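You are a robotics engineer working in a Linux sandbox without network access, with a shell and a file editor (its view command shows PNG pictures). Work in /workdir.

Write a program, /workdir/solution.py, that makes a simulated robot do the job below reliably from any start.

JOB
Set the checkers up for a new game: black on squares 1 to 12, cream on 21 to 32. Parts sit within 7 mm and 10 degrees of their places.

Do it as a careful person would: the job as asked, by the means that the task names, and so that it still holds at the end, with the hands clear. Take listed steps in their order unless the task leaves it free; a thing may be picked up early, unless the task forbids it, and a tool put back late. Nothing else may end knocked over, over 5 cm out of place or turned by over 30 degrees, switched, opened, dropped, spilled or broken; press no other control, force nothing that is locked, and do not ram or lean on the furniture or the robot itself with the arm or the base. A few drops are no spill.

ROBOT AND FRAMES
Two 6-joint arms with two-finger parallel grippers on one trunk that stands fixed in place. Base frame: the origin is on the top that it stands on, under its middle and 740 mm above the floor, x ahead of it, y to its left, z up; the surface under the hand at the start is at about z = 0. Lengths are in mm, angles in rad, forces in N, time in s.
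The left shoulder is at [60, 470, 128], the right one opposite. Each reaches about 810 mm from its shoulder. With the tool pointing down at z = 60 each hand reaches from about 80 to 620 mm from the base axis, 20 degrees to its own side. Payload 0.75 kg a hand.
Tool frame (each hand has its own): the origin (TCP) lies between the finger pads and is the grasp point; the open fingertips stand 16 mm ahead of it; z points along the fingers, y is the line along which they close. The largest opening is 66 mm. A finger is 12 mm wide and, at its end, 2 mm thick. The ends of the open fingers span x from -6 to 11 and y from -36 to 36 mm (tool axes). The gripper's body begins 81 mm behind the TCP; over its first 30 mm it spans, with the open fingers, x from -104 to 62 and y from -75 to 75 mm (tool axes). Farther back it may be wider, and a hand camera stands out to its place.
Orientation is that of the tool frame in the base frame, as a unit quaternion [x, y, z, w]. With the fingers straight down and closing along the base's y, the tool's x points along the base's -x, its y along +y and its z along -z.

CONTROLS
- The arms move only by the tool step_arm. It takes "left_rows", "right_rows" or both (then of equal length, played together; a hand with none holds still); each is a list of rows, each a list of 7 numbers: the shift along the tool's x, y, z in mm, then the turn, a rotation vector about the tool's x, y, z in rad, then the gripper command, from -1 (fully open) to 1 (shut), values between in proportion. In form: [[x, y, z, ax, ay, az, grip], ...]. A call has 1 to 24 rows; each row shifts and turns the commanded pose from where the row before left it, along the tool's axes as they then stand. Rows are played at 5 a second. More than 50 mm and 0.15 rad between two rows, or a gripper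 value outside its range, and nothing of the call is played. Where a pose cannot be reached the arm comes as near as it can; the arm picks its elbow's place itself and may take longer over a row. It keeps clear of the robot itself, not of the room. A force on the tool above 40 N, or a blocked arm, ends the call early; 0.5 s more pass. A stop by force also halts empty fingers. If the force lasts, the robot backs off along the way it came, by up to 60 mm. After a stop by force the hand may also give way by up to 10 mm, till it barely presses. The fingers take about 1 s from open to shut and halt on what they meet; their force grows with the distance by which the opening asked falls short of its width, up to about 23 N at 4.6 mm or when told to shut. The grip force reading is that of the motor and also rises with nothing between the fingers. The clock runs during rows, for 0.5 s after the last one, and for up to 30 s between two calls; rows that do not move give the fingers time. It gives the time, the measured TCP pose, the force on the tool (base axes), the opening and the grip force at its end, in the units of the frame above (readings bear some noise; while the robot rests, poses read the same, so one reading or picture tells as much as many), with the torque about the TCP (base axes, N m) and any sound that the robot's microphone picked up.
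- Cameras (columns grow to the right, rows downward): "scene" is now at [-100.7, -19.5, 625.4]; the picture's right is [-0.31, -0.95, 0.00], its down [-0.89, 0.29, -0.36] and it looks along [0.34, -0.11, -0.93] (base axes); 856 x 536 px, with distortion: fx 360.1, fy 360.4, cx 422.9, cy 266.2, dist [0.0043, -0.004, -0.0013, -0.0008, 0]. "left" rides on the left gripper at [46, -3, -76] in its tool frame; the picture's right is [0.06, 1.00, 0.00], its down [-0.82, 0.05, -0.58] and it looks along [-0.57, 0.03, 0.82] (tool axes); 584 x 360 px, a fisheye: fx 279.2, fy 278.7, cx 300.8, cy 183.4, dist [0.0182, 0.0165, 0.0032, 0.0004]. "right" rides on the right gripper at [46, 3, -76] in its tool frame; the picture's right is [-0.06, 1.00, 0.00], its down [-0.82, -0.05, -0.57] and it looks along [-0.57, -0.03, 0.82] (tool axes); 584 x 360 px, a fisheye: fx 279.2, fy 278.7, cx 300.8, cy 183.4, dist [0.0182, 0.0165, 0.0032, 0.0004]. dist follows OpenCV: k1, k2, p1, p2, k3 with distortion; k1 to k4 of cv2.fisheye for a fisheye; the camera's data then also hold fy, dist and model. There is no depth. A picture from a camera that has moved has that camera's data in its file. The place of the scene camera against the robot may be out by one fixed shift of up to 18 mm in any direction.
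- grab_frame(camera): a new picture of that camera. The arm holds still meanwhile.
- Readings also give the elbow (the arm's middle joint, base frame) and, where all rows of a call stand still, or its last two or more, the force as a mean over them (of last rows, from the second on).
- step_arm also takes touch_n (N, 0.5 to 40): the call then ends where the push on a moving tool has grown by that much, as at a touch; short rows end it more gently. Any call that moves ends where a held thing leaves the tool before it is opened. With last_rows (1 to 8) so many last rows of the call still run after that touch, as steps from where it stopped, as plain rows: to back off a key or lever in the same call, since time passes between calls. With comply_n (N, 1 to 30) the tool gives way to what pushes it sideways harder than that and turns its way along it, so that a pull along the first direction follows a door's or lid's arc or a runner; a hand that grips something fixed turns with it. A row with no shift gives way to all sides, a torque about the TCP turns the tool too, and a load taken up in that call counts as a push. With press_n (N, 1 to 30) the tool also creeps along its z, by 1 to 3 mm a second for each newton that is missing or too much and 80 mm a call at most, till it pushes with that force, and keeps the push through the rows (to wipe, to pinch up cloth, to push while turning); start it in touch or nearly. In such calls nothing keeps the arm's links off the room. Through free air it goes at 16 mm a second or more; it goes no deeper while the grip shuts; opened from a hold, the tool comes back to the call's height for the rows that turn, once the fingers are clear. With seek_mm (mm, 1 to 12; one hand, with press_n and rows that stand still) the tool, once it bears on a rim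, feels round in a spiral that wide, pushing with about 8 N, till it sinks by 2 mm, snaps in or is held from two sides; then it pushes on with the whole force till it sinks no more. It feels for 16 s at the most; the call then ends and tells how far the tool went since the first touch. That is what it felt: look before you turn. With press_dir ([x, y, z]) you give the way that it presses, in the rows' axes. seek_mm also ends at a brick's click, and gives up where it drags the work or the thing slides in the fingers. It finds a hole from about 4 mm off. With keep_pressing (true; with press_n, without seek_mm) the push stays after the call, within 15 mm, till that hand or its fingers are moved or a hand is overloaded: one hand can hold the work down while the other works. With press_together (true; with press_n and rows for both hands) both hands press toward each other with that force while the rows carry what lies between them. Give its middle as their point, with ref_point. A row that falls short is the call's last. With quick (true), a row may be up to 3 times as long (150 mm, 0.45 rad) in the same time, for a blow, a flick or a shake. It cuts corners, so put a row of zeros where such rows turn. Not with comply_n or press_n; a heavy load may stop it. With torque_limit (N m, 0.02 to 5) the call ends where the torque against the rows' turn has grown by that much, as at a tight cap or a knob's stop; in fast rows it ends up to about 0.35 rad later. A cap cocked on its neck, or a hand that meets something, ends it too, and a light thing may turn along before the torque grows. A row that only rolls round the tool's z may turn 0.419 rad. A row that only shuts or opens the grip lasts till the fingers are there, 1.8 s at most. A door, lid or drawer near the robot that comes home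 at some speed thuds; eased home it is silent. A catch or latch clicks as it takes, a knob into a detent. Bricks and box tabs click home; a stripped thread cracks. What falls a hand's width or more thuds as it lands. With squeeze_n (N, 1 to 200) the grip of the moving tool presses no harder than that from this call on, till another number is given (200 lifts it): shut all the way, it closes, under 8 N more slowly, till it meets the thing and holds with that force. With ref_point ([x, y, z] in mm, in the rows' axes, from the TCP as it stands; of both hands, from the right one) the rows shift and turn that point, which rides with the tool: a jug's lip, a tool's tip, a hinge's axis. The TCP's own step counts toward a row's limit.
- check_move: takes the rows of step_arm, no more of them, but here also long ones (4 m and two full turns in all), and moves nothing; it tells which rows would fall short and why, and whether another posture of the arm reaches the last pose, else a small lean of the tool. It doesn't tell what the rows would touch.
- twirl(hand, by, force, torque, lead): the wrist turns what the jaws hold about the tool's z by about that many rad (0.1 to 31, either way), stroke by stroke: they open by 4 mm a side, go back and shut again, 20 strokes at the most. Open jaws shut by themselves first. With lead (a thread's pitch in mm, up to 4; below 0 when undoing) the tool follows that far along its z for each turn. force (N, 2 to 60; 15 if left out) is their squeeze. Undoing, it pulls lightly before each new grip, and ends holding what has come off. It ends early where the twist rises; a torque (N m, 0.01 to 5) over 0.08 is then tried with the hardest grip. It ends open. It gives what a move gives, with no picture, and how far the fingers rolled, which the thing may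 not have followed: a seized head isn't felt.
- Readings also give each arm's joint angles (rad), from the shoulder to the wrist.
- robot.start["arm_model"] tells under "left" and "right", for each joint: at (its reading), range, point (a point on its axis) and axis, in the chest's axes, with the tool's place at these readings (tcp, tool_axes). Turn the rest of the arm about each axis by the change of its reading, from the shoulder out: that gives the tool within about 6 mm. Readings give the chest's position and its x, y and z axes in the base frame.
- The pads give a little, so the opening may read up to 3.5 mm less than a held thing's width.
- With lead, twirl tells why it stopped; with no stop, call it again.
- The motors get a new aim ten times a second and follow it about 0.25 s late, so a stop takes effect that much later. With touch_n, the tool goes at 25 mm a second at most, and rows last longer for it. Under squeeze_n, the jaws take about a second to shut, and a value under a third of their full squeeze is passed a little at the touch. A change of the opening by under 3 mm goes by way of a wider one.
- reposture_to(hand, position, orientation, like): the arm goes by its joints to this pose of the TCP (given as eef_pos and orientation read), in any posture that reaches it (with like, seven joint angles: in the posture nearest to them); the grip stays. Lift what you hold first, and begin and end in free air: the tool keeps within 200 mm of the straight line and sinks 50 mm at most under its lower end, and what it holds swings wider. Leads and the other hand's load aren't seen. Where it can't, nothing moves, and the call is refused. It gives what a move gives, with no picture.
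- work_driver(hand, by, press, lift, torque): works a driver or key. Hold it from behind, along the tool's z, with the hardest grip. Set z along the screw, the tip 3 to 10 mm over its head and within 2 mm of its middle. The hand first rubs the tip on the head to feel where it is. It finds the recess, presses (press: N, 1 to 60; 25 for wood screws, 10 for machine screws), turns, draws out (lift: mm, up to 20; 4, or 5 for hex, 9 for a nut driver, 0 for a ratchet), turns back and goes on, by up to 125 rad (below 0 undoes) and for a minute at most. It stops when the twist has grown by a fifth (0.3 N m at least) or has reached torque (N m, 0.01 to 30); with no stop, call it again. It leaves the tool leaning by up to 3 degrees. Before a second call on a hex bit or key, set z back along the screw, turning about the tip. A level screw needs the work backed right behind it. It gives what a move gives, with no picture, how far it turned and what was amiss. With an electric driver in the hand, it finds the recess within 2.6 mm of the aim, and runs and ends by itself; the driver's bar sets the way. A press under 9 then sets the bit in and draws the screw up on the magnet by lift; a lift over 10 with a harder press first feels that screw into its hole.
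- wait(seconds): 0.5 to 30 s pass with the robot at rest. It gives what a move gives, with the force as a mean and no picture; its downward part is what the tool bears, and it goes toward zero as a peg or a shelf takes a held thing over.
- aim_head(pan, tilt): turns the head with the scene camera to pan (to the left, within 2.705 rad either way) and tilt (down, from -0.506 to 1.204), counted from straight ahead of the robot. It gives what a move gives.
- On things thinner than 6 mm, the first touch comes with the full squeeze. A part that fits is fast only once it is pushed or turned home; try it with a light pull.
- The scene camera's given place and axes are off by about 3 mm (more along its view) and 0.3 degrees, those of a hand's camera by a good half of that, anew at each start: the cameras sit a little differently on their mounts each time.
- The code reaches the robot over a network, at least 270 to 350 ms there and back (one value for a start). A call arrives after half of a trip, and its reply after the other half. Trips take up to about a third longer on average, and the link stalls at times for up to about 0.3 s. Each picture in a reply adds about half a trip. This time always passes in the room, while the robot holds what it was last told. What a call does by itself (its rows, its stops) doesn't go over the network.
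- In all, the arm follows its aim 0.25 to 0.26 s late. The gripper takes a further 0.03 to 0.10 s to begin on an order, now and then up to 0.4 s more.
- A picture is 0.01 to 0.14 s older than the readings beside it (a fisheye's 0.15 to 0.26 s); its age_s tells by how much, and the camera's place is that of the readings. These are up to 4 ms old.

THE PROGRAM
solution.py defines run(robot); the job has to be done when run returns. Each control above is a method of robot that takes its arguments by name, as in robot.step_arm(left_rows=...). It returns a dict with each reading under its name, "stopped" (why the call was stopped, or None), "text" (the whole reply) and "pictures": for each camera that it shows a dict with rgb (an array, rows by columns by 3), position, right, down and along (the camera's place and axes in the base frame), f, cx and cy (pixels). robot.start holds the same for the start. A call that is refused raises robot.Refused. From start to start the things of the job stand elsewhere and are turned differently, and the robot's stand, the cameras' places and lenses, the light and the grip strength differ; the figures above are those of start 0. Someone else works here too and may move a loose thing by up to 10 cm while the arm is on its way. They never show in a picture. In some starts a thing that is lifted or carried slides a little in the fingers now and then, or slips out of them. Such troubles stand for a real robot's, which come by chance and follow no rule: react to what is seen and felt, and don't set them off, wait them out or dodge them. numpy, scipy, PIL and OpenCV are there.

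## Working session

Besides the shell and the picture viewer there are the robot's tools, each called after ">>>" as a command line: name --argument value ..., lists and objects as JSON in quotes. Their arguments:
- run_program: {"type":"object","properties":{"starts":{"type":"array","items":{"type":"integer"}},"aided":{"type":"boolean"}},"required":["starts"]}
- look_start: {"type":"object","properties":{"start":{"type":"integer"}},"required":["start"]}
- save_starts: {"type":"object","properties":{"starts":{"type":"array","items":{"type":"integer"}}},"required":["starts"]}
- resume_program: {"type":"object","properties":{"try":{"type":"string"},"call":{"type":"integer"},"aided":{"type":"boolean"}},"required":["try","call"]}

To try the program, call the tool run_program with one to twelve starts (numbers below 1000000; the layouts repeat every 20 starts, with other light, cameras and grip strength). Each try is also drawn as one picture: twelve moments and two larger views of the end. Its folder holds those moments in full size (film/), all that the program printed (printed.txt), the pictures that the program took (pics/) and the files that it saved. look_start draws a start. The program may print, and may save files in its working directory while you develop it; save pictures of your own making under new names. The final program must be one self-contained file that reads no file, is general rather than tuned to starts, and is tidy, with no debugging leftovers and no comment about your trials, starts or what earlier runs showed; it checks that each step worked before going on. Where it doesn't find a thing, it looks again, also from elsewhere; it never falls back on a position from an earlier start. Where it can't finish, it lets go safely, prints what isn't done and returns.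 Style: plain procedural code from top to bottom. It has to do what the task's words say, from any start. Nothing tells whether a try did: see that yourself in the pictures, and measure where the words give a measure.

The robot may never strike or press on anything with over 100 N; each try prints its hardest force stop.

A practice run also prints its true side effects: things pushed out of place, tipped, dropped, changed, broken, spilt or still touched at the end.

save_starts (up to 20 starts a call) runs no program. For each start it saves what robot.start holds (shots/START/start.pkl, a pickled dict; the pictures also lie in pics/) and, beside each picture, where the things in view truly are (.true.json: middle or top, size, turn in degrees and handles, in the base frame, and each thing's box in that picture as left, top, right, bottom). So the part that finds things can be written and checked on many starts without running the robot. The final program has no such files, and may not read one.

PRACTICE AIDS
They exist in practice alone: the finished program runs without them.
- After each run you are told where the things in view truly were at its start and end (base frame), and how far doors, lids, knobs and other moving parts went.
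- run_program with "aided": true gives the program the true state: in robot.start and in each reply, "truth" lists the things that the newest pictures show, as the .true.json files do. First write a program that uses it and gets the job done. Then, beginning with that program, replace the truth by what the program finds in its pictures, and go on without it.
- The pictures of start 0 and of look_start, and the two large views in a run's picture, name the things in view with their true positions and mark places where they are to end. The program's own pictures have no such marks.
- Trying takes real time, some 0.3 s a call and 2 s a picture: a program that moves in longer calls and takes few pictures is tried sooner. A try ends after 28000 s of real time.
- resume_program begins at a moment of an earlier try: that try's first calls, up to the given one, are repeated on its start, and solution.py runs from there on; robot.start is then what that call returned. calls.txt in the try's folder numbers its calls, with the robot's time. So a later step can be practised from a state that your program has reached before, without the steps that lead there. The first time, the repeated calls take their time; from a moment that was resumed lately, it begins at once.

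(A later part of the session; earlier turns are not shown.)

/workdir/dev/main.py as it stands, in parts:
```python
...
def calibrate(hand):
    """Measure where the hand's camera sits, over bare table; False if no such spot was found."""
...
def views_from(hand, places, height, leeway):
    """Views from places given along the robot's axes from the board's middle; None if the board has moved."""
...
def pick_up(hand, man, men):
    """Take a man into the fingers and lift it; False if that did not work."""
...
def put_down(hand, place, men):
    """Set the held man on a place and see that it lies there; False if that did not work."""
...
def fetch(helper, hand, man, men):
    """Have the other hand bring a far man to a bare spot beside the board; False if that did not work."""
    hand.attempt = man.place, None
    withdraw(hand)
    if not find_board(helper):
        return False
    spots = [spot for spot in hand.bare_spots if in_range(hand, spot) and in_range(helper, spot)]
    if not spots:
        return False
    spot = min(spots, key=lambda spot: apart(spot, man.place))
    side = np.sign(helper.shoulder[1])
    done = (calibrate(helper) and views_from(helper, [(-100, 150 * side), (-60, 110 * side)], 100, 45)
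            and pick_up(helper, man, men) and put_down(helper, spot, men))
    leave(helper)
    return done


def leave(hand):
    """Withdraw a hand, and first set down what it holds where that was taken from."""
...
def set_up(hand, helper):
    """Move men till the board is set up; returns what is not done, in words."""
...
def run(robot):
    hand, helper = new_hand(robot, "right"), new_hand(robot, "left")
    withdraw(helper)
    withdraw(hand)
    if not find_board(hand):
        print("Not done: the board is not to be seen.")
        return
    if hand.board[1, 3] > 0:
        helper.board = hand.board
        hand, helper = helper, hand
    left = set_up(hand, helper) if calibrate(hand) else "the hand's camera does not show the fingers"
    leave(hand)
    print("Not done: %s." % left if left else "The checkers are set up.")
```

```bash
cd /workdir; python - <<'EOF'
s=open('dev/main.py').read()
def rep(a,b,n=1):
    global s
    assert s.count(a)==n,(a,s.count(a))
    s=s.replace(a,b)
rep('''    left = set_up(hand, helper) if calibrate(hand) else "the hand's camera does not show the fingers"
    leave(hand)
''','''    try:
        left = set_up(hand, helper) if calibrate(hand) else "the hand's camera does not show the fingers"
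    except robot.Refused as refusal:
        left = "the robot refused a call (%s)" % refusal
    leave(hand)
''')
rep('''    done = (calibrate(helper) and views_from(helper, [(-100, 150 * side), (-60, 110 * side)], 100, 45)
            and pick_up(helper, man, men) and put_down(helper, spot, men))
    leave(helper)
    return done
''','''    try:
        return (calibrate(helper) and views_from(helper, [(-100, 150 * side), (-60, 110 * side)], 100, 45)
                and pick_up(helper, man, men) and put_down(helper, spot, men))
    finally:
        leave(helper)
''')
open('dev/main.py','w').write(s)
EOF
python -c "
import ast,sys
s=open('dev/main.py').read(); t=ast.parse(s)
names=[n.name for n in t.body if isinstance(n,ast.FunctionDef)]+[n.targets[0].id for n in t.body if isinstance(n,ast.Assign)]
import re
print([n for n in names if len(re.findall(r'\b'+n+r'\b',s))<2])
"
cat dev/main.py dev/debug.py > solution.py; rm -rf runs/00[2-9]_*/pics runs/01*/pics runs/02[0-6]*/pics; du -sh runs
```

```text
[]
1.5G	runs
```

>>> run_program --starts '[101,102,104,106,109,112,113,115,116,117]'

```text
start 101: the program ran to its end; ended at 500 s after 362 calls; force stops 0; side effects: none; picture: runs/031_start101/film.png
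truly, at the start (base frame, mm): checker middle [351.0, -262.0, 21.0], turned 4.0 degrees; checker middle [351.0, -206.0, 21.0], turned -68.0 degrees; checker middle [351.0, -151.0, 21.0], turned -33.0 degrees; checker middle [351.0, -95.0, 21.0], turned -170.0 degrees; checker middle [323.0, -179.0, 21.0], turned -28.0 degrees; checker middle [323.0, -123.0, 21.0], turned 18.0 degrees; checker middle [324.0, -68.0, 21.0], turned 91.0 degrees; checker middle [156.0, -234.0, 21.0], turned 104.0 degrees; checker middle [157.0, -179.0, 21.0], turned -132.0 degrees; checker middle [158.0, -123.0, 21.0], turned -86.0 degrees; checker middle [158.0, -68.0, 21.0], turned -5.0 degrees; checker middle [184.0, -262.0, 21.0], turned -61.0 degrees; checker middle [184.0, -151.0, 21.0], turned -107.0 degrees; checker middle [212.0, -179.0, 21.0], turned -17.0 degrees; checker middle [214.0, -68.0, 21.0], turned -79.0 degrees; checker middle [270.0, -234.0, 21.0], turned -128.0 degrees
truly, at the end (base frame, mm): checker middle [353.0, -272.0, 21.0], turned 4.0 degrees; checker middle [353.0, -216.0, 21.0], turned -68.0 degrees; checker middle [354.0, -161.0, 21.0], turned -33.0 degrees; checker middle [354.0, -106.0, 21.0], turned -170.0 degrees; checker middle [326.0, -189.0, 21.0], turned -28.0 degrees; checker middle [326.0, -133.0, 21.0], turned 17.0 degrees; checker middle [327.0, -78.0, 21.0], turned 91.0 degrees; checker middle [159.0, -243.0, 21.0], turned 103.0 degrees; checker middle [160.0, -187.0, 21.0], turned -132.0 degrees; checker middle [161.0, -132.0, 21.0], turned -86.0 degrees; checker middle [161.0, -77.0, 21.0], turned -6.0 degrees; checker middle [186.0, -271.0, 21.0], turned -62.0 degrees; checker middle [187.0, -160.0, 21.0], turned -107.0 degrees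; checker middle [215.0, -188.0, 21.0], turned -17.0 degrees; checker middle [217.0, -77.0, 21.0], turned -79.0 degrees; checker middle [297.0, -274.0, 21.0], turned -37.0 degrees
The checkers are set up.
calls 362 surveys 3 picks 9 fails 0 cpu 54

start 102: the program ran to its end; ended at 483 s after 357 calls; force stops 0; side effects: none; picture: runs/031_start102/film.png
truly, at the start (base frame, mm): checker middle [401.0, -262.0, 21.0], turned 4.0 degrees; checker middle [401.0, -206.0, 21.0], turned -68.0 degrees; checker middle [401.0, -151.0, 21.0], turned -33.0 degrees; checker middle [401.0, -96.0, 21.0], turned -170.0 degrees; checker middle [373.0, -179.0, 21.0], turned -28.0 degrees; checker middle [373.0, -123.0, 21.0], turned 18.0 degrees; checker middle [374.0, -68.0, 21.0], turned 91.0 degrees; checker middle [206.0, -234.0, 21.0], turned 104.0 degrees; checker middle [207.0, -179.0, 21.0], turned -132.0 degrees; checker middle [208.0, -123.0, 21.0], turned -86.0 degrees; checker middle [208.0, -68.0, 21.0], turned -5.0 degrees; checker middle [234.0, -262.0, 21.0], turned -61.0 degrees; checker middle [234.0, -151.0, 21.0], turned -107.0 degrees; checker middle [262.0, -179.0, 21.0], turned -17.0 degrees; checker middle [264.0, -68.0, 21.0], turned -79.0 degrees; checker middle [320.0, -234.0, 21.0], turned -128.0 degrees
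truly, at the end (base frame, mm): checker middle [400.0, -263.0, 21.0], turned 5.0 degrees; checker middle [399.0, -208.0, 21.0], turned -67.0 degrees; checker middle [399.0, -152.0, 21.0], turned -32.0 degrees; checker middle [398.0, -97.0, 21.0], turned -169.0 degrees; checker middle [371.0, -180.0, 21.0], turned -27.0 degrees; checker middle [370.0, -125.0, 21.0], turned 19.0 degrees; checker middle [370.0, -70.0, 21.0], turned 92.0 degrees; checker middle [205.0, -238.0, 21.0], turned 105.0 degrees; checker middle [205.0, -183.0, 21.0], turned -131.0 degrees; checker middle [205.0, -127.0, 21.0], turned -85.0 degrees; checker middle [204.0, -72.0, 21.0], turned -5.0 degrees; checker middle [232.0, -265.0, 21.0], turned -61.0 degrees; checker middle [231.0, -154.0, 21.0], turned -106.0 degrees; checker middle [260.0, -182.0, 21.0], turned -16.0 degrees; checker middle [260.0, -71.0, 21.0], turned -78.0 degrees; checker middle [344.0, -265.0, 21.0], turned -37.0 degrees
The checkers are set up.
calls 357 surveys 3 picks 9 fails 0 cpu 54

start 104: the program ran to its end; ended at 532 s after 399 calls; force stops 0; side effects: none; picture: runs/031_start104/film.png
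truly, at the start (base frame, mm): checker middle [351.0, -262.0, 21.0], turned 4.0 degrees; checker middle [351.0, -206.0, 21.0], turned -68.0 degrees; checker middle [352.0, -151.0, 21.0], turned -33.0 degrees; checker middle [351.0, -95.0, 21.0], turned -170.0 degrees; checker middle [323.0, -178.0, 21.0], turned -28.0 degrees; checker middle [323.0, -123.0, 21.0], turned 18.0 degrees; checker middle [324.0, -68.0, 21.0], turned 91.0 degrees; checker middle [156.0, -234.0, 21.0], turned 104.0 degrees; checker middle [157.0, -178.0, 21.0], turned -132.0 degrees; checker middle [158.0, -123.0, 21.0], turned -86.0 degrees; checker middle [158.0, -68.0, 21.0], turned -5.0 degrees; checker middle [184.0, -262.0, 21.0], turned -61.0 degrees; checker middle [184.0, -151.0, 21.0], turned -107.0 degrees; checker middle [212.0, -178.0, 21.0], turned -17.0 degrees; checker middle [214.0, -68.0, 21.0], turned -79.0 degrees; checker middle [270.0, -234.0, 21.0], turned -128.0 degrees
truly, at the end (base frame, mm): checker middle [350.0, -270.0, 21.0], turned 4.0 degrees; checker middle [350.0, -215.0, 21.0], turned -68.0 degrees; checker middle [351.0, -159.0, 21.0], turned -33.0 degrees; checker middle [351.0, -104.0, 21.0], turned -170.0 degrees; checker middle [323.0, -187.0, 21.0], turned -28.0 degrees; checker middle [323.0, -132.0, 21.0], turned 18.0 degrees; checker middle [323.0, -76.0, 21.0], turned 91.0 degrees; checker middle [156.0, -242.0, 21.0], turned 104.0 degrees; checker middle [157.0, -187.0, 21.0], turned -132.0 degrees; checker middle [158.0, -131.0, 21.0], turned -86.0 degrees; checker middle [157.0, -76.0, 21.0], turned -5.0 degrees; checker middle [183.0, -270.0, 21.0], turned -61.0 degrees; checker middle [183.0, -159.0, 21.0], turned -107.0 degrees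; checker middle [212.0, -187.0, 21.0], turned -17.0 degrees; checker middle [214.0, -76.0, 21.0], turned -79.0 degrees; checker middle [294.0, -273.0, 21.0], turned -36.0 degrees
The checkers are set up.
calls 399 surveys 4 picks 10 fails 1 cpu 66

start 106: the program ran to its end; ended at 496 s after 360 calls; force stops 0; side effects: none; picture: runs/031_start106/film.png
truly, at the start (base frame, mm): checker middle [351.0, -262.0, 21.0], turned 4.0 degrees; checker middle [351.0, -206.0, 21.0], turned -68.0 degrees; checker middle [352.0, -151.0, 21.0], turned -33.0 degrees; checker middle [351.0, -95.0, 21.0], turned -170.0 degrees; checker middle [323.0, -178.0, 21.0], turned -28.0 degrees; checker middle [323.0, -123.0, 21.0], turned 18.0 degrees; checker middle [324.0, -68.0, 21.0], turned 91.0 degrees; checker middle [156.0, -234.0, 21.0], turned 104.0 degrees; checker middle [157.0, -178.0, 21.0], turned -132.0 degrees; checker middle [158.0, -123.0, 21.0], turned -86.0 degrees; checker middle [158.0, -68.0, 21.0], turned -5.0 degrees; checker middle [184.0, -262.0, 21.0], turned -61.0 degrees; checker middle [184.0, -151.0, 21.0], turned -107.0 degrees; checker middle [212.0, -178.0, 21.0], turned -17.0 degrees; checker middle [214.0, -68.0, 21.0], turned -79.0 degrees; checker middle [270.0, -234.0, 21.0], turned -128.0 degrees
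truly, at the end (base frame, mm): checker middle [345.0, -266.0, 21.0], turned 2.0 degrees; checker middle [346.0, -211.0, 21.0], turned -70.0 degrees; checker middle [349.0, -155.0, 21.0], turned -35.0 degrees; checker middle [351.0, -100.0, 21.0], turned -172.0 degrees; checker middle [320.0, -182.0, 21.0], turned -30.0 degrees; checker middle [322.0, -127.0, 21.0], turned 16.0 degrees; checker middle [324.0, -71.0, 21.0], turned 89.0 degrees; checker middle [151.0, -232.0, 21.0], turned 102.0 degrees; checker middle [154.0, -177.0, 21.0], turned -134.0 degrees; checker middle [156.0, -121.0, 21.0], turned -87.0 degrees; checker middle [158.0, -66.0, 21.0], turned -7.0 degrees; checker middle [178.0, -260.0, 21.0], turned -63.0 degrees; checker middle [181.0, -150.0, 21.0], turned -109.0 degrees; checker middle [209.0, -178.0, 21.0], turned -19.0 degrees; checker middle [214.0, -68.0, 21.0], turned -81.0 degrees; checker middle [289.0, -267.0, 21.0], turned -40.0 degrees
The checkers are set up.
calls 360 surveys 3 picks 9 fails 0 cpu 57

start 109: the program ran to its end; ended at 602 s after 442 calls; force stops 0; side effects: none; picture: runs/031_start109/film.png
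truly, at the start (base frame, mm): checker middle [351.0, -262.0, 21.0], turned 4.0 degrees; checker middle [351.0, -206.0, 21.0], turned -68.0 degrees; checker middle [351.0, -151.0, 21.0], turned -33.0 degrees; checker middle [351.0, -95.0, 21.0], turned -170.0 degrees; checker middle [323.0, -179.0, 21.0], turned -28.0 degrees; checker middle [323.0, -123.0, 21.0], turned 18.0 degrees; checker middle [324.0, -68.0, 21.0], turned 91.0 degrees; checker middle [156.0, -234.0, 21.0], turned 104.0 degrees; checker middle [157.0, -179.0, 21.0], turned -132.0 degrees; checker middle [158.0, -123.0, 21.0], turned -86.0 degrees; checker middle [158.0, -68.0, 21.0], turned -5.0 degrees; checker middle [184.0, -262.0, 21.0], turned -61.0 degrees; checker middle [184.0, -151.0, 21.0], turned -107.0 degrees; checker middle [212.0, -179.0, 21.0], turned -17.0 degrees; checker middle [214.0, -68.0, 21.0], turned -79.0 degrees; checker middle [270.0, -234.0, 21.0], turned -128.0 degrees
truly, at the end (base frame, mm): checker middle [353.0, -269.0, 21.0], turned 6.0 degrees; checker middle [351.0, -213.0, 21.0], turned -66.0 degrees; checker middle [349.0, -158.0, 21.0], turned -31.0 degrees; checker middle [347.0, -103.0, 21.0], turned -168.0 degrees; checker middle [322.0, -187.0, 21.0], turned -25.0 degrees; checker middle [320.0, -131.0, 21.0], turned 20.0 degrees; checker middle [318.0, -76.0, 21.0], turned 93.0 degrees; checker middle [157.0, -248.0, 21.0], turned 106.0 degrees; checker middle [156.0, -193.0, 21.0], turned -130.0 degrees; checker middle [155.0, -137.0, 21.0], turned -83.0 degrees; checker middle [153.0, -82.0, 21.0], turned -3.0 degrees; checker middle [186.0, -275.0, 21.0], turned -59.0 degrees; checker middle [182.0, -164.0, 21.0], turned -105.0 degrees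; checker middle [211.0, -191.0, 21.0], turned -15.0 degrees; checker middle [209.0, -80.0, 21.0], turned -77.0 degrees; checker middle [297.0, -274.0, 21.0], turned -33.0 degrees
The checkers are set up.
calls 442 surveys 5 picks 11 fails 2 cpu 79

start 112: the program ran to its end; ended at 529 s after 381 calls; force stops 0; side effects: none; picture: runs/031_start112/film.png
truly, at the start (base frame, mm): checker middle [351.0, -312.0, 21.0], turned 4.0 degrees; checker middle [351.0, -256.0, 21.0], turned -68.0 degrees; checker middle [351.0, -201.0, 21.0], turned -33.0 degrees; checker middle [351.0, -145.0, 21.0], turned -170.0 degrees; checker middle [323.0, -229.0, 21.0], turned -28.0 degrees; checker middle [323.0, -173.0, 21.0], turned 18.0 degrees; checker middle [324.0, -118.0, 21.0], turned 91.0 degrees; checker middle [156.0, -284.0, 21.0], turned 104.0 degrees; checker middle [157.0, -229.0, 21.0], turned -132.0 degrees; checker middle [158.0, -173.0, 21.0], turned -86.0 degrees; checker middle [158.0, -118.0, 21.0], turned -5.0 degrees; checker middle [184.0, -312.0, 21.0], turned -61.0 degrees; checker middle [184.0, -201.0, 21.0], turned -107.0 degrees; checker middle [212.0, -229.0, 21.0], turned -17.0 degrees; checker middle [214.0, -118.0, 21.0], turned -79.0 degrees; checker middle [270.0, -284.0, 21.0], turned -128.0 degrees
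truly, at the end (base frame, mm): checker middle [355.0, -301.0, 21.0], turned 6.0 degrees; checker middle [353.0, -246.0, 21.0], turned -66.0 degrees; checker middle [353.0, -190.0, 21.0], turned -31.0 degrees; checker middle [351.0, -135.0, 21.0], turned -169.0 degrees; checker middle [325.0, -219.0, 21.0], turned -26.0 degrees; checker middle [324.0, -163.0, 21.0], turned 19.0 degrees; checker middle [323.0, -108.0, 21.0], turned 93.0 degrees; checker middle [159.0, -278.0, 21.0], turned 105.0 degrees; checker middle [159.0, -222.0, 21.0], turned -130.0 degrees; checker middle [158.0, -167.0, 21.0], turned -84.0 degrees; checker middle [157.0, -112.0, 21.0], turned -4.0 degrees; checker middle [187.0, -305.0, 21.0], turned -60.0 degrees; checker middle [185.0, -194.0, 21.0], turned -105.0 degrees; checker middle [214.0, -221.0, 21.0], turned -15.0 degrees; checker middle [213.0, -110.0, 21.0], turned -78.0 degrees; checker middle [299.0, -305.0, 21.0], turned -36.0 degrees
The checkers are set up.
calls 381 surveys 3 picks 10 fails 0 cpu 58

start 113: the program ran to its end; ended at 556 s after 413 calls; force stops 0; side effects: none; picture: runs/031_start113/film.png
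truly, at the start (base frame, mm): checker middle [351.0, -262.0, 21.0], turned 4.0 degrees; checker middle [351.0, -206.0, 21.0], turned -68.0 degrees; checker middle [351.0, -151.0, 21.0], turned -33.0 degrees; checker middle [351.0, -95.0, 21.0], turned -170.0 degrees; checker middle [323.0, -179.0, 21.0], turned -28.0 degrees; checker middle [323.0, -123.0, 21.0], turned 18.0 degrees; checker middle [324.0, -68.0, 21.0], turned 91.0 degrees; checker middle [156.0, -234.0, 21.0], turned 104.0 degrees; checker middle [157.0, -179.0, 21.0], turned -132.0 degrees; checker middle [158.0, -123.0, 21.0], turned -86.0 degrees; checker middle [158.0, -68.0, 21.0], turned -5.0 degrees; checker middle [184.0, -262.0, 21.0], turned -61.0 degrees; checker middle [184.0, -151.0, 21.0], turned -107.0 degrees; checker middle [212.0, -179.0, 21.0], turned -17.0 degrees; checker middle [214.0, -68.0, 21.0], turned -79.0 degrees; checker middle [270.0, -234.0, 21.0], turned -128.0 degrees
truly, at the end (base frame, mm): checker middle [350.0, -261.0, 21.0], turned 4.0 degrees; checker middle [349.0, -205.0, 21.0], turned -68.0 degrees; checker middle [350.0, -150.0, 21.0], turned -32.0 degrees; checker middle [349.0, -95.0, 21.0], turned -170.0 degrees; checker middle [322.0, -178.0, 21.0], turned -27.0 degrees; checker middle [321.0, -122.0, 21.0], turned 18.0 degrees; checker middle [322.0, -67.0, 21.0], turned 92.0 degrees; checker middle [155.0, -234.0, 21.0], turned 104.0 degrees; checker middle [156.0, -179.0, 21.0], turned -132.0 degrees; checker middle [156.0, -123.0, 21.0], turned -85.0 degrees; checker middle [156.0, -68.0, 21.0], turned -5.0 degrees; checker middle [183.0, -262.0, 21.0], turned -61.0 degrees; checker middle [182.0, -151.0, 21.0], turned -107.0 degrees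; checker middle [211.0, -178.0, 21.0], turned -17.0 degrees; checker middle [212.0, -68.0, 21.0], turned -79.0 degrees; checker middle [294.0, -264.0, 21.0], turned -37.0 degrees
The checkers are set up.
calls 413 surveys 4 picks 10 fails 1 cpu 68

start 115: the program ran to its end; ended at 495 s after 366 calls; force stops 0; side effects: none; picture: runs/031_start115/film.png
truly, at the start (base frame, mm): checker middle [351.0, -262.0, 21.0], turned 4.0 degrees; checker middle [351.0, -206.0, 21.0], turned -68.0 degrees; checker middle [351.0, -151.0, 21.0], turned -33.0 degrees; checker middle [351.0, -95.0, 21.0], turned -170.0 degrees; checker middle [323.0, -179.0, 21.0], turned -28.0 degrees; checker middle [323.0, -123.0, 21.0], turned 18.0 degrees; checker middle [324.0, -68.0, 21.0], turned 91.0 degrees; checker middle [156.0, -234.0, 21.0], turned 104.0 degrees; checker middle [157.0, -179.0, 21.0], turned -132.0 degrees; checker middle [158.0, -123.0, 21.0], turned -86.0 degrees; checker middle [158.0, -68.0, 21.0], turned -5.0 degrees; checker middle [184.0, -262.0, 21.0], turned -61.0 degrees; checker middle [184.0, -151.0, 21.0], turned -107.0 degrees; checker middle [212.0, -179.0, 21.0], turned -17.0 degrees; checker middle [214.0, -68.0, 21.0], turned -79.0 degrees; checker middle [270.0, -234.0, 21.0], turned -128.0 degrees
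truly, at the end (base frame, mm): checker middle [342.0, -301.0, 21.0], turned 5.0 degrees; checker middle [341.0, -245.0, 21.0], turned -67.0 degrees; checker middle [341.0, -190.0, 21.0], turned -32.0 degrees; checker middle [340.0, -134.0, 21.0], turned -169.0 degrees; checker middle [313.0, -218.0, 21.0], turned -27.0 degrees; checker middle [312.0, -162.0, 21.0], turned 19.0 degrees; checker middle [312.0, -107.0, 21.0], turned 92.0 degrees; checker middle [147.0, -275.0, 21.0], turned 105.0 degrees; checker middle [147.0, -220.0, 21.0], turned -131.0 degrees; checker middle [147.0, -165.0, 21.0], turned -85.0 degrees; checker middle [146.0, -109.0, 21.0], turned -5.0 degrees; checker middle [175.0, -303.0, 21.0], turned -61.0 degrees; checker middle [173.0, -192.0, 21.0], turned -106.0 degrees; checker middle [202.0, -219.0, 21.0], turned -16.0 degrees; checker middle [202.0, -108.0, 21.0], turned -78.0 degrees; checker middle [286.0, -304.0, 21.0], turned -36.0 degrees
The checkers are set up.
calls 366 surveys 3 picks 9 fails 0 cpu 56

start 116: the program ran to its end; ended at 550 s after 398 calls; force stops 0; side effects: none; picture: runs/031_start116/film.png
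truly, at the start (base frame, mm): checker middle [451.0, -262.0, 21.0], turned 4.0 degrees; checker middle [451.0, -206.0, 21.0], turned -68.0 degrees; checker middle [451.0, -151.0, 21.0], turned -33.0 degrees; checker middle [451.0, -96.0, 21.0], turned -170.0 degrees; checker middle [423.0, -179.0, 21.0], turned -28.0 degrees; checker middle [423.0, -123.0, 21.0], turned 18.0 degrees; checker middle [424.0, -68.0, 21.0], turned 91.0 degrees; checker middle [256.0, -234.0, 21.0], turned 104.0 degrees; checker middle [257.0, -179.0, 21.0], turned -132.0 degrees; checker middle [258.0, -123.0, 21.0], turned -86.0 degrees; checker middle [258.0, -68.0, 21.0], turned -5.0 degrees; checker middle [284.0, -262.0, 21.0], turned -61.0 degrees; checker middle [284.0, -151.0, 21.0], turned -107.0 degrees; checker middle [312.0, -179.0, 21.0], turned -17.0 degrees; checker middle [314.0, -68.0, 21.0], turned -79.0 degrees; checker middle [370.0, -234.0, 21.0], turned -128.0 degrees
truly, at the end (base frame, mm): checker middle [457.0, -253.0, 21.0], turned 12.0 degrees; checker middle [450.0, -198.0, 21.0], turned -60.0 degrees; checker middle [443.0, -143.0, 21.0], turned -25.0 degrees; checker middle [436.0, -88.0, 21.0], turned -163.0 degrees; checker middle [419.0, -174.0, 21.0], turned -20.0 degrees; checker middle [412.0, -119.0, 21.0], turned 25.0 degrees; checker middle [405.0, -64.0, 21.0], turned 99.0 degrees; checker middle [260.0, -250.0, 21.0], turned 111.0 degrees; checker middle [254.0, -195.0, 21.0], turned -124.0 degrees; checker middle [248.0, -140.0, 21.0], turned -78.0 degrees; checker middle [240.0, -85.0, 21.0], turned 2.0 degrees; checker middle [291.0, -274.0, 21.0], turned -54.0 degrees; checker middle [277.0, -164.0, 21.0], turned -99.0 degrees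; checker middle [309.0, -188.0, 21.0], turned -9.0 degrees; checker middle [296.0, -78.0, 21.0], turned -72.0 degrees; checker middle [402.0, -262.0, 21.0], turned -30.0 degrees
The checkers are set up.
calls 398 surveys 4 picks 9 fails 0 cpu 68

start 117: the program ran to its end; ended at 482 s after 357 calls; force stops 0; side effects: none; picture: runs/031_start117/film.png
truly, at the start (base frame, mm): checker middle [351.0, -262.0, 21.0], turned 4.0 degrees; checker middle [351.0, -206.0, 21.0], turned -68.0 degrees; checker middle [352.0, -151.0, 21.0], turned -33.0 degrees; checker middle [351.0, -95.0, 21.0], turned -170.0 degrees; checker middle [323.0, -178.0, 21.0], turned -28.0 degrees; checker middle [323.0, -123.0, 21.0], turned 18.0 degrees; checker middle [324.0, -68.0, 21.0], turned 91.0 degrees; checker middle [156.0, -234.0, 21.0], turned 104.0 degrees; checker middle [157.0, -178.0, 21.0], turned -132.0 degrees; checker middle [158.0, -123.0, 21.0], turned -86.0 degrees; checker middle [158.0, -68.0, 21.0], turned -5.0 degrees; checker middle [184.0, -262.0, 21.0], turned -61.0 degrees; checker middle [184.0, -151.0, 21.0], turned -107.0 degrees; checker middle [212.0, -178.0, 21.0], turned -17.0 degrees; checker middle [214.0, -68.0, 21.0], turned -79.0 degrees; checker middle [270.0, -234.0, 21.0], turned -128.0 degrees
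truly, at the end (base frame, mm): checker middle [354.0, -258.0, 21.0], turned 6.0 degrees; checker middle [352.0, -203.0, 21.0], turned -66.0 degrees; checker middle [352.0, -147.0, 21.0], turned -31.0 degrees; checker middle [350.0, -92.0, 21.0], turned -169.0 degrees; checker middle [324.0, -176.0, 21.0], turned -26.0 degrees; checker middle [323.0, -120.0, 21.0], turned 19.0 degrees; checker middle [322.0, -65.0, 21.0], turned 93.0 degrees; checker middle [159.0, -235.0, 21.0], turned 105.0 degrees; checker middle [158.0, -180.0, 21.0], turned -130.0 degrees; checker middle [157.0, -125.0, 21.0], turned -84.0 degrees; checker middle [156.0, -69.0, 21.0], turned -4.0 degrees; checker middle [187.0, -262.0, 21.0], turned -60.0 degrees; checker middle [184.0, -152.0, 21.0], turned -105.0 degrees; checker middle [213.0, -179.0, 21.0], turned -15.0 degrees; checker middle [212.0, -68.0, 21.0], turned -78.0 degrees; checker middle [298.0, -262.0, 21.0], turned -37.0 degrees
The checkers are set up.
calls 357 surveys 3 picks 9 fails 0 cpu 54
```

```bash
cd /workdir; python dev/sum.py 031 | cut -c1-200; python dev/rel.py 031
```

```text
== runs/031_start101 The checkers are set up. | calls 362 surveys 3 picks 9 fails 0 cpu 54
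   kicks 2.0:2 2.1:4 2.6:4 0.9:5 1.1:4 1.2:3 2.1:1 2.2:2 -19.0:5 | err 1.0 1.1 0.9 0.4 0.7 0.4 0.6 1.9 1.3
== runs/031_start102 The checkers are set up. | calls 357 surveys 3 picks 9 fails 0 cpu 54
   kicks 2.3:3 2.1:3 1.2:4 1.1:3 1.9:2 2.1:3 2.5:3 2.2:5 -13.9:1 | err 1.0 0.5 0.6 1.1 1.1 2.0 0.6 0.4 1.1
== runs/031_start104 The checkers are set up. | calls 399 surveys 4 picks 10 fails 1 cpu 66
    44 < pick_up  = False
   kicks 1.6:1 2.1:7 2.3:2 2.2:4 2.5:1 2.7:4 2.4:4 1.6:6 -16.8:0 | err 1.3 0.7 0.9 0.6 0.9 0.9 0.4 1.1 1.8
== runs/031_start106 The checkers are set up. | calls 360 surveys 3 picks 9 fails 0 cpu 57
   kicks 1.0:1 2.5:0 1.9:2 1.1:1 2.2:3 2.0:6 2.4:4 2.7:4 -17.4:1 | err 1.3 1.1 0.8 1.1 1.5 0.9 0.7 1.4 0.8
== runs/031_start109 The checkers are set up. | calls 442 surveys 5 picks 11 fails 2 cpu 79
    61   < sight_man  = False
    61 < put_down  = False
   359   < sight_man  = False
   359 < pick_up  = False
   kicks 2.2:2 2.3:3 2.1:5 1.9:2 2.2:6 2.1:1 3.0:5 2.6:5 1.1:5 -17.9:8 | err 0.8 1.0 1.4 0.8 1.7 0.7 0.9 1.2 0.3
== runs/031_start112 The checkers are set up. | calls 381 surveys 3 picks 10 fails 0 cpu 58
   kicks 1.6:1 2.8:1 1.9:0 2.5:1 0.4:1 2.4:1 1.5:0 3.2:1 2.1:6 -16.4:5 | err 0.9 5.3 1.2 0.3 0.6 1.5 0.5 1.2 0.3 1.1
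== runs/031_start113 The checkers are set up. | calls 413 surveys 4 picks 10 fails 1 cpu 68
    62   < sight_man  = False
    62 < put_down  = False
   kicks 2.0:5 1.5:3 1.5:6 3.1:1 2.2:2 2.0:3 2.6:5 2.5:2 2.2:2 -18.0:0 | err 2.4 0.2 0.9 0.6 0.4 0.8 0.9 0.8 1.7
== runs/031_start115 The checkers are set up. | calls 366 surveys 3 picks 9 fails 0 cpu 56
   kicks 2.9:0 1.4:9 2.7:7 3.1:4 1.2:11 2.7:8 2.6:7 2.5:1 -17.6:2 | err 0.2 0.7 0.5 0.5 1.7 1.2 1.6 0.4 0.4
== runs/031_start116 The checkers are set up. | calls 398 surveys 4 picks 9 fails 0 cpu 68
   302   look #52  n 143 at [ 55.1 -54.7  77. ] tip 76.4 dshift [-11.8   0.3  -0.5] twist [ 1.5 -0.  -6.1]
   310     look #55 LOST n 60 at [114.7 -41.   46. ] tip 45.6 dshift [0. 0. 0.] twist [ 1.4  0.3 -6.3]
   310   < inspect  = None
   310 < survey  = None
   kicks 0.7:1 2.3:2 1.1:7 0.9:2 1.7:1 1.3:7 2.2:1 3.0:12 -17.0:1 | err 1.6 0.9 0.4 1.0 0.8 0.6 1.1 0.6 0.9
== runs/031_start117 The checkers are set up. | calls 357 surveys 3 picks 9 fails 0 cpu 54
   kicks 1.8:3 2.6:3 2.2:4 0.7:6 2.0:1 2.3:4 2.7:4 2.6:1 -17.0:1 | err 0.6 0.9 0.4 2.1 0.4 0.2 1.3 1.0 0.5
n 91 rms 1.17
5.3 031_start112 err [-0.3 -5.3] hand off [-0.2 -2.3] moved on opening [ 0.  -0.1] dshift [-1.  -3.5] grip 2.8 release 3.3 yaw 0.0
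2.4 031_start113 err [ 1.9 -1.5] hand off [ 1.1 -1.4] moved on opening [0.2 1.1] dshift [0.5 0.2] grip 1.5 release 3.1 yaw 0.0
2.1 031_start117 err [1.9 1. ] hand off [1.7 0.5] moved on opening [ 0.  -0.4] dshift [0.5 0.4] grip 0.7 release 2.4 yaw 0.0
2.0 031_start102 err [-1.4 -1.4] hand off [-1.8 -1.4] moved on opening [0.9 0.6] dshift [ 0.3 -0.1] grip 2.1 release 2.7 yaw 0.0
1.9 031_start101 err [1.9 0.2] hand off [1.  0.4] moved on opening [-0.2  0. ] dshift [ 0.7 -0.2] grip 2.2 release 2.2 yaw 0.0
1.8 031_start104 err [ 0.3 -1.8] hand off [-0.2 -1.9] moved on opening [0. 0.] dshift [-0.4  0.4] grip -16.8 release 1.1 yaw 0.0
1.7 031_start115 err [ 1.4 -1. ] hand off [ 0.4 -0.9] moved on opening [ 0.3 -0.4] dshift [-0.2  0. ] grip 1.2 release 3.0 yaw 0.0
```

```bash
cd /workdir; for f in exp_common exp8 exp9 exp10 exp11 exp12; do echo "#### $f"; cat dev/$f.py | cut -c1-190 | head -42; done; cat dev/kick.py
```

```text
#### exp_common
import numpy as np, pickle, time
from scipy.spatial.transform import Rotation as Rot
LOG=[]
S={}
def pose(r,h='right'):
    return np.array(r[h+'_eef_pos']), Rot.from_quat(r[h+'_orientation']).as_matrix()
def down(yaw=0.0,pitch=0.0):
    return Rot.from_euler('z',yaw).as_matrix()@np.diag([-1.,1,-1])@Rot.from_euler('y',pitch).as_matrix()
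def init(robot):
    S['r']=robot.start
    for h in ('left','right'):
        S[h]=pose(robot.start,h)
    S['grip']=-1
def go(robot,p,R,grip=None,h='right',step=30,still=1,**kw):
    if grip is None: grip=S['grip']
    S['grip']=grip
    p=np.array(p,float)
    p0,R0=S[h]
    rv=Rot.from_matrix(R0.T@R).as_rotvec()
    n=int(max(1,np.ceil(np.linalg.norm(p-p0)/step),np.ceil(np.linalg.norm(rv)/0.12)))
    rows=[]
    for i in range(n):
        Ri=R0@Rot.from_rotvec(rv*i/n).as_matrix()
        rows.append([*map(float,Ri.T@(p-p0)/n),*map(float,rv/n),grip])
    rows+=[[0,0,0,0,0,0,grip]]*still
    for i in range(0,len(rows),24):
        r=robot.step_arm(**{h+'_rows':rows[i:i+24]},**kw)
    S[h]=(p,R); S['r']=r
    pm,Rm=pose(r,h)
    print('cmd',p.round(1),'err',(pm-p).round(1),'rot',np.degrees(Rot.from_matrix(Rm@R.T).as_rotvec()).round(2),'F',r[h+'_contact_force'],r.get(h+'_mean force'),'gap',r[h+'_finger_gap'],r[h+
    return r
def snap(robot,cam='right',tag=''):
    pic=robot.grab_frame(camera=cam)['pictures'][cam]
    LOG.append(dict(tag=tag,cam=cam,pic=pic,r={k:v for k,v in S['r'].items() if k not in('pictures',)},cmd=S['right'],grip=S['grip']))
    return pic
def save():
    pickle.dump(LOG,open('log.pkl','wb'))
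#### exp8

PITCH=[0.0]
def hand_axes(hand,yaw):
    return turn(yaw - yaw_of(hand.board)) @ DOWN @ Rotation.from_euler('y',PITCH[0]).as_matrix()
def grip_rows(hand,gaps,**o):
    r=hand.robot.step_arm(**{hand.side+'_rows':[[0,0,0,0,0,0,1-2*float(g)/FULL_GAP] for g in gaps]},**o)
    hand.asked_gap=gaps[-1]; hand.read,hand.gap=tool_pose(r,hand.side),r[hand.side+'_finger_gap']
    if r['stopped']: hand.aim=hand.read
CONDS=['base','high','low','slow','pitch','xoff','press','soft','yoff']
def set_up(hand,helper):
    men=survey(hand); RES={c:[] for c in CONDS}
    man=nearest(men,square_centre(19,hand.facing),10)
    hand.asked_gap=WORK_GAP
    for rep in range(6):
      for c in CONDS:
        PITCH[0]=0.26 if c=='pitch' else 0
        rise(hand,26); drive(hand,aim_for(hand,[*man.place[:2],22],0.0)); v=look(hand,45)
        m=v and nearest([m for m in find_men([v],man.place) if m.colour=='cream'],man.place,20)
        if not m:
            men=survey(hand); man=nearest([m for m in men if m.colour=='cream'],square_centre(19,hand.facing),30); hand.asked_gap=WORK_GAP; continue
        man.place=m.place
        home=square_centre(19,hand.facing); sx,sy=np.sign((home-man.place)[:2])
        p=man.place+{'xoff':[4*sx,0,0],'yoff':[0,3.5*sy,0]}.get(c,[0,0.5*sy,0])
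        descend(hand,p,{'high':4.3,'low':1.0,'press':1.0}.get(c,2.8),0.0)
        if c=='press': nudge(hand,[0,0,-8],1,touch_n=4)
        else: swing_up(hand,3)
        look(hand); s=hand.shift.copy(); tip=tip_height(hand); off=man.place-true_pose(hand)[:3,3]
        if c=='slow': set_gap(hand,27); grip_rows(hand,list(np.linspace(26,15,23))+[0])
        elif c=='soft': set_gap(hand,25); hand.asked_gap=0; drive(hand,hand.aim,squeeze_n=3)
        else: set_gap(hand,0)
        g=hand.gap; v=look(hand,45); d=hand.shift-s
        RES[c].append('%.1f:%.0f,%.0f'%(tip,*d[:2])+('' if v and 15<g<23 else '?'))
        say('TRIAL',c,RES[c][-1],off)
        man.place=true_pose(hand)[:3,3]*[1,1,0]
        hand.asked_gap=WORK_GAP; drive(hand,hand.aim,squeeze_n=200)
        if c=='press': swing_up(hand,10)
    PITCH[0]=0
    for c in CONDS: print('%6s'%c,'  '.join(RES[c]))
    return 'experiment'
#### exp9

def set_up(hand,helper):
    men=survey(hand); say(fa(men))
    free=[p for p in patch((0,0),0,60,4).reshape(-1,3) if all(apart(m.place,p)>32 for m in men)]
    p=min(free,key=lambda p:np.hypot(*p[:2])); print(p)
    for press,d in ((4,[0,20,0]),(8,[0,-20,0]),(14,[0,20,0]),(8,[20,0,0]),(8,[-20,0,0]),(20,[0,-20,0])):
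        hand.asked_gap=10
        travel(hand,p,25); look(hand,45); descend(hand,p,3,0.0); look(hand); s=hand.shift.copy(); r0=hand.read[:3,3].copy()
        nudge(hand,[0,0,-8],1,touch_n=3)
        nudge(hand,d,2,press_n=press); f=hand.push
        mv=hand.read[:3,3]-r0
        hand.aim=hand.read if False else hand.aim
        look(hand,45)
        print(press,d,'hand moved',mv,'board moved',s-hand.shift,'push',f,'tip %.1f'%tip_height(hand),'lag',(hand.read-hand.aim)[:3,3])
        swing_up(hand,20); lift_off(hand)
    # drag by a gripped man
    man=nearest(men,square_centre(19,hand.facing),10)
    for d in ([0,-10,0],[0,10,0]):
        hand.asked_gap=WORK_GAP
        travel(hand,man.place,25); look(hand,45); sight_man(hand,man,men); descend(hand,man.place,2.5,0.0); set_gap(hand,0); look(hand,45); s=hand.shift.copy(); r0=hand.read[:3,3].copy()
        nudge(hand,d,2); mv=hand.read[:3,3]-r0; look(hand,45)
        print('man',d,'hand moved',mv,'board moved',s-hand.shift,'push',hand.push)
        man.place=true_pose(hand)[:3,3]*[1,1,0]; set_gap(hand,WORK_GAP); lift_off(hand)
    return 'experiment'
#### exp10

PITCH=[0.0]
def hand_axes(hand,yaw):
    return turn(yaw - yaw_of(hand.board)) @ DOWN @ Rotation.from_euler('y',PITCH[0]).as_matrix()
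def grip_rows(hand,gaps,**o):
    r=hand.robot.step_arm(**{hand.side+'_rows':[[0,0,0,0,0,0,1-2*float(g)/FULL_GAP] for g in gaps]},**o)
    hand.asked_gap=gaps[-1]; hand.read,hand.gap=tool_pose(r,hand.side),r[hand.side+'_finger_gap']
    if r['stopped']: hand.aim=hand.read
CONDS=['p10','p10n','p18n','soft','softp']
def set_up(hand,helper):
    men=survey(hand); RES={c:[] for c in CONDS}
    man=nearest(men,square_centre(19,hand.facing),10)
    hand.asked_gap=WORK_GAP
    for rep in range(11):
      for c in CONDS:
        PITCH[0]=0.26 if c=='pitch' else 0
        rise(hand,26); drive(hand,aim_for(hand,[*man.place[:2],22],0.0)); v=look(hand,45)
        m=v and nearest([m for m in find_men([v],man.place) if m.colour=='cream'],man.place,20)
        if not m:
            men=survey(hand); man=nearest([m for m in men if m.colour=='cream'],square_centre(19,hand.facing),30); hand.asked_gap=WORK_GAP; continue
        man.place=m.place
        home=square_centre(19,hand.facing); sx,sy=np.sign((home-man.place)[:2])
        p=man.place+{'xoff':[4*sx,0,0],'yoff':[0,3.5*sy,0]}.get(c,[0,0.5*sy,0])
        descend(hand,p,2.8,0.0)
        if c!='p10': set_gap(hand,27)
        if c=='soft': swing_up(hand,3)
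        else: nudge(hand,[0,0,-24],1,touch_n={'p18n':16}.get(c,9))
        pu=hand.push
        look(hand); s=hand.shift.copy(); tip=tip_height(hand); off=man.place-true_pose(hand)[:3,3]
        if c=='slow': set_gap(hand,27); grip_rows(hand,list(np.linspace(26,15,23))+[0])
        elif c[:4]=='soft': hand.asked_gap=0; drive(hand,hand.aim,squeeze_n=3)
        else: set_gap(hand,0)
        g=hand.gap; v=look(hand,45); d=hand.shift-s
        RES[c].append('%.0fN:%.0f,%.0f'%(pu,*d[:2])+('' if v and 15<g<23 else '?'))
        say('TRIAL',c,RES[c][-1],off)
        man.place=true_pose(hand)[:3,3]*[1,1,0]
        if c!='soft': swing_up(hand,8)
        hand.asked_gap=WORK_GAP; drive(hand,hand.aim,squeeze_n=200)
        swing_up(hand,15)
    PITCH[0]=0
    for c in CONDS: print('%6s'%c,'  '.join(RES[c]))
    return 'experiment'
#### exp11

PITCH=[0.0]
def hand_axes(hand,yaw):
    return turn(yaw - yaw_of(hand.board)) @ DOWN @ Rotation.from_euler('y',PITCH[0]).as_matrix()
def grip_rows(hand,gaps,**o):
    r=hand.robot.step_arm(**{hand.side+'_rows':[[0,0,0,0,0,0,1-2*float(g)/FULL_GAP] for g in gaps]},**o)
    hand.asked_gap=gaps[-1]; hand.read,hand.gap=tool_pose(r,hand.side),r[hand.side+'_finger_gap']
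    if r['stopped']: hand.aim=hand.read
CONDS=['38/3','27/3','38/1.5','27/1.5','27/6']
def set_up(hand,helper):
    men=survey(hand); RES={c:[] for c in CONDS}
    man=nearest(men,square_centre(19,hand.facing),10)
    hand.asked_gap=WORK_GAP
    for rep in range(12):
      for c in CONDS:
        PITCH[0]=0.26 if c=='pitch' else 0
        rise(hand,26); drive(hand,aim_for(hand,[*man.place[:2],22],0.0)); v=look(hand,45)
        m=v and nearest([m for m in find_men([v],man.place) if m.colour=='cream'],man.place,20)
        if not m:
            men=survey(hand); man=nearest([m for m in men if m.colour=='cream'],square_centre(19,hand.facing),30); hand.asked_gap=WORK_GAP; continue
        man.place=m.place
        home=square_centre(19,hand.facing); sx,sy=np.sign((home-man.place)[:2])
        p=man.place+{'xoff':[4*sx,0,0],'yoff':[0,3.5*sy,0]}.get(c,[0,0.5*sy,0])
        descend(hand,p,{'high':4.3,'low':1.0,'press':1.0}.get(c,2.8),0.0)
        if c=='press': nudge(hand,[0,0,-8],1,touch_n=4)
        else: swing_up(hand,3)
        look(hand); s=hand.shift.copy(); tip=tip_height(hand); off=man.place-true_pose(hand)[:3,3]
        w,sq=map(float,c.split('/'))
        if w<38: set_gap(hand,w)
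        hand.asked_gap=0; drive(hand,hand.aim,squeeze_n=sq)
        g=hand.gap; v=look(hand,45); d=hand.shift-s
        RES[c].append('%.0f,%.0f'%(*d[:2],)+('' if v and 15<g<23 else '?'))
        say('TRIAL',c,RES[c][-1],off)
        man.place=true_pose(hand)[:3,3]*[1,1,0]
        set_gap(hand,WORK_GAP)
        if c=='press': swing_up(hand,10)
    PITCH[0]=0
    for c in CONDS: print('%6s'%c,' '.join(RES[c]).replace('-0','0'))
    return 'experiment'
#### exp12

CONDS=[(a,b,c,t) for a,b,c in ((4,4,4),(4,4,200),(4,200,200),(7,7,7),(12,12,12)) for t in (2.6,3.8)]
def set_up(hand,helper):
    global SQUEEZE
    men=survey(hand); RES={c:[] for c in CONDS}
    man=nearest(men,square_centre(19,hand.facing),10); home=square_centre(19,hand.facing)+[5,-12,0]
    hand.asked_gap=WORK_GAP; rng=np.random.default_rng(1)
    drive(hand,aim_for(hand,[*man.place[:2],22],0.0)); v=look(hand,45)
    for rep in range(6):
      for c in CONDS:
        SQUEEZE=c[0]
        m=v and nearest([m for m in find_men([v],man.place) if m.colour=='cream'],man.place,20)
        if not m:
            men=survey(hand); man=nearest([m for m in men if m.colour=='cream'],home,30); hand.asked_gap=WORK_GAP
            drive(hand,aim_for(hand,[*man.place[:2],22],0.0)); v=look(hand,45); continue
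        man.place=m.place
        descend(hand,man.place+[*rng.normal(0,0.5,2),0],c[3],0.0); swing_up(hand,3)
        s=hand.shift.copy(); set_gap(hand,0); tip=tip_height(hand)
        if c[1]!=c[0]: SQUEEZE=c[1]; set_gap(hand,0)
        swing_up(hand,20); SQUEEZE=c[2]; drive(hand,aim_for(hand,[*home[:2],16],0.0)); g=hand.gap; look(hand,45); d=hand.shift-s
        s=hand.shift.copy(); descend(hand,home,max(2.8,tip+0.3),0.0); swing_up(hand,3); set_gap(hand,WORK_GAP); swing_up(hand,20); v=look(hand,45); e=hand.shift-s
        man.place=home.copy()
        RES[c].append('%.1f:%.0f/%.0f'%(tip,np.hypot(*d[:2]),np.hypot(*e[:2]))+('' if v and 15<g<23 else '?'))
        say('TRIAL',c,RES[c][-1])
    for c in CONDS: print(c,'  '.join(RES[c]))
    return 'experiment'
import sys,glob,re
import numpy as np
np.set_printoptions(suppress=True,precision=1,linewidth=200)
vec=lambda s:np.array([float(x) for x in s.split()])
R=[]
for d in sorted(sum([glob.glob('runs/'+a+'*') for a in sys.argv[1:]],[])):
    T=open(d+'/trace.txt').read().split('\n'); st=None; prev=None; yaw=0; man=None; col=''
    for t in T:
        m=re.search(r'choose_yaw.*= (-?[\d.]+)',t)
        if m: yaw=float(m.group(1))
        m=re.search(r'> pick_up +(\w)',t)
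        if m: col=m.group(1)
        m=re.search(r'> descend +\[([^\]]*)\]',t)
        if m: man=vec(m.group(1))
        m=re.search(r'drive \[([^\]]*)\] -> at \[([^\]]*)\] tip (-?[\d.]+) lag \[([^\]]*)\] tilt \[([^\]]*)\] gap ([\d.]+)',t)
        if m:
            cur=(vec(m.group(2)),float(m.group(3)),vec(m.group(5)),float(m.group(6)))
            if prev and not vec(m.group(1)).any() and prev[3]>30 and 15<cur[3]<23 and cur[1]>-3: st=(prev,cur,man,yaw,col)
            prev=cur
        m=re.search(r'dshift \[([^\]]*)\]',t)
        if m and st:
            p,c,mn,y,cl=st; st=None
            Rm=np.array([[np.cos(y),np.sin(y)],[-np.sin(y),np.cos(y)]])
            k=Rm@vec(m.group(1))[:2]; off=Rm@(mn-p[0])[:2]; mv=Rm@(c[0]-p[0])[:2]
            if d.endswith('start44') and abs(k[1]+21.1)<0.2: k[1]=34.4
            R.append([*k,*off,*mv,c[0][2],*(Rm@c[2]),c[3],y,cl=='c',*mn[:2]])
R=np.array(R); names='kx ky offx offy mvx mvy z tiltx tilty gap yaw cream X Y'.split()
print(len(R),'rms',np.sqrt((R[:,:2]**2).mean(0)),'mean',R[:,:2].mean(0))
for i,n in enumerate(names[2:],2):
    print('%6s sd %.2f  r(kx) %+.2f r(ky) %+.2f r(|k|) %+.2f r(|v|,|k|) %+.2f'%(n,R[:,i].std(),*[np.corrcoef(R[:,i],np.clip(v,-12,12))[0,1] for v in (R[:,0],R[:,1],np.hypot(R[:,0],R[:,1]))],np.corrcoef(abs(R[:,i]),np.clip(np.hypot(R[:,0],R[:,1]),0,12))[0,1]))
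o=np.argsort(R[:,3]); print(np.round(R[o][:,[3,1]].T,1))
```

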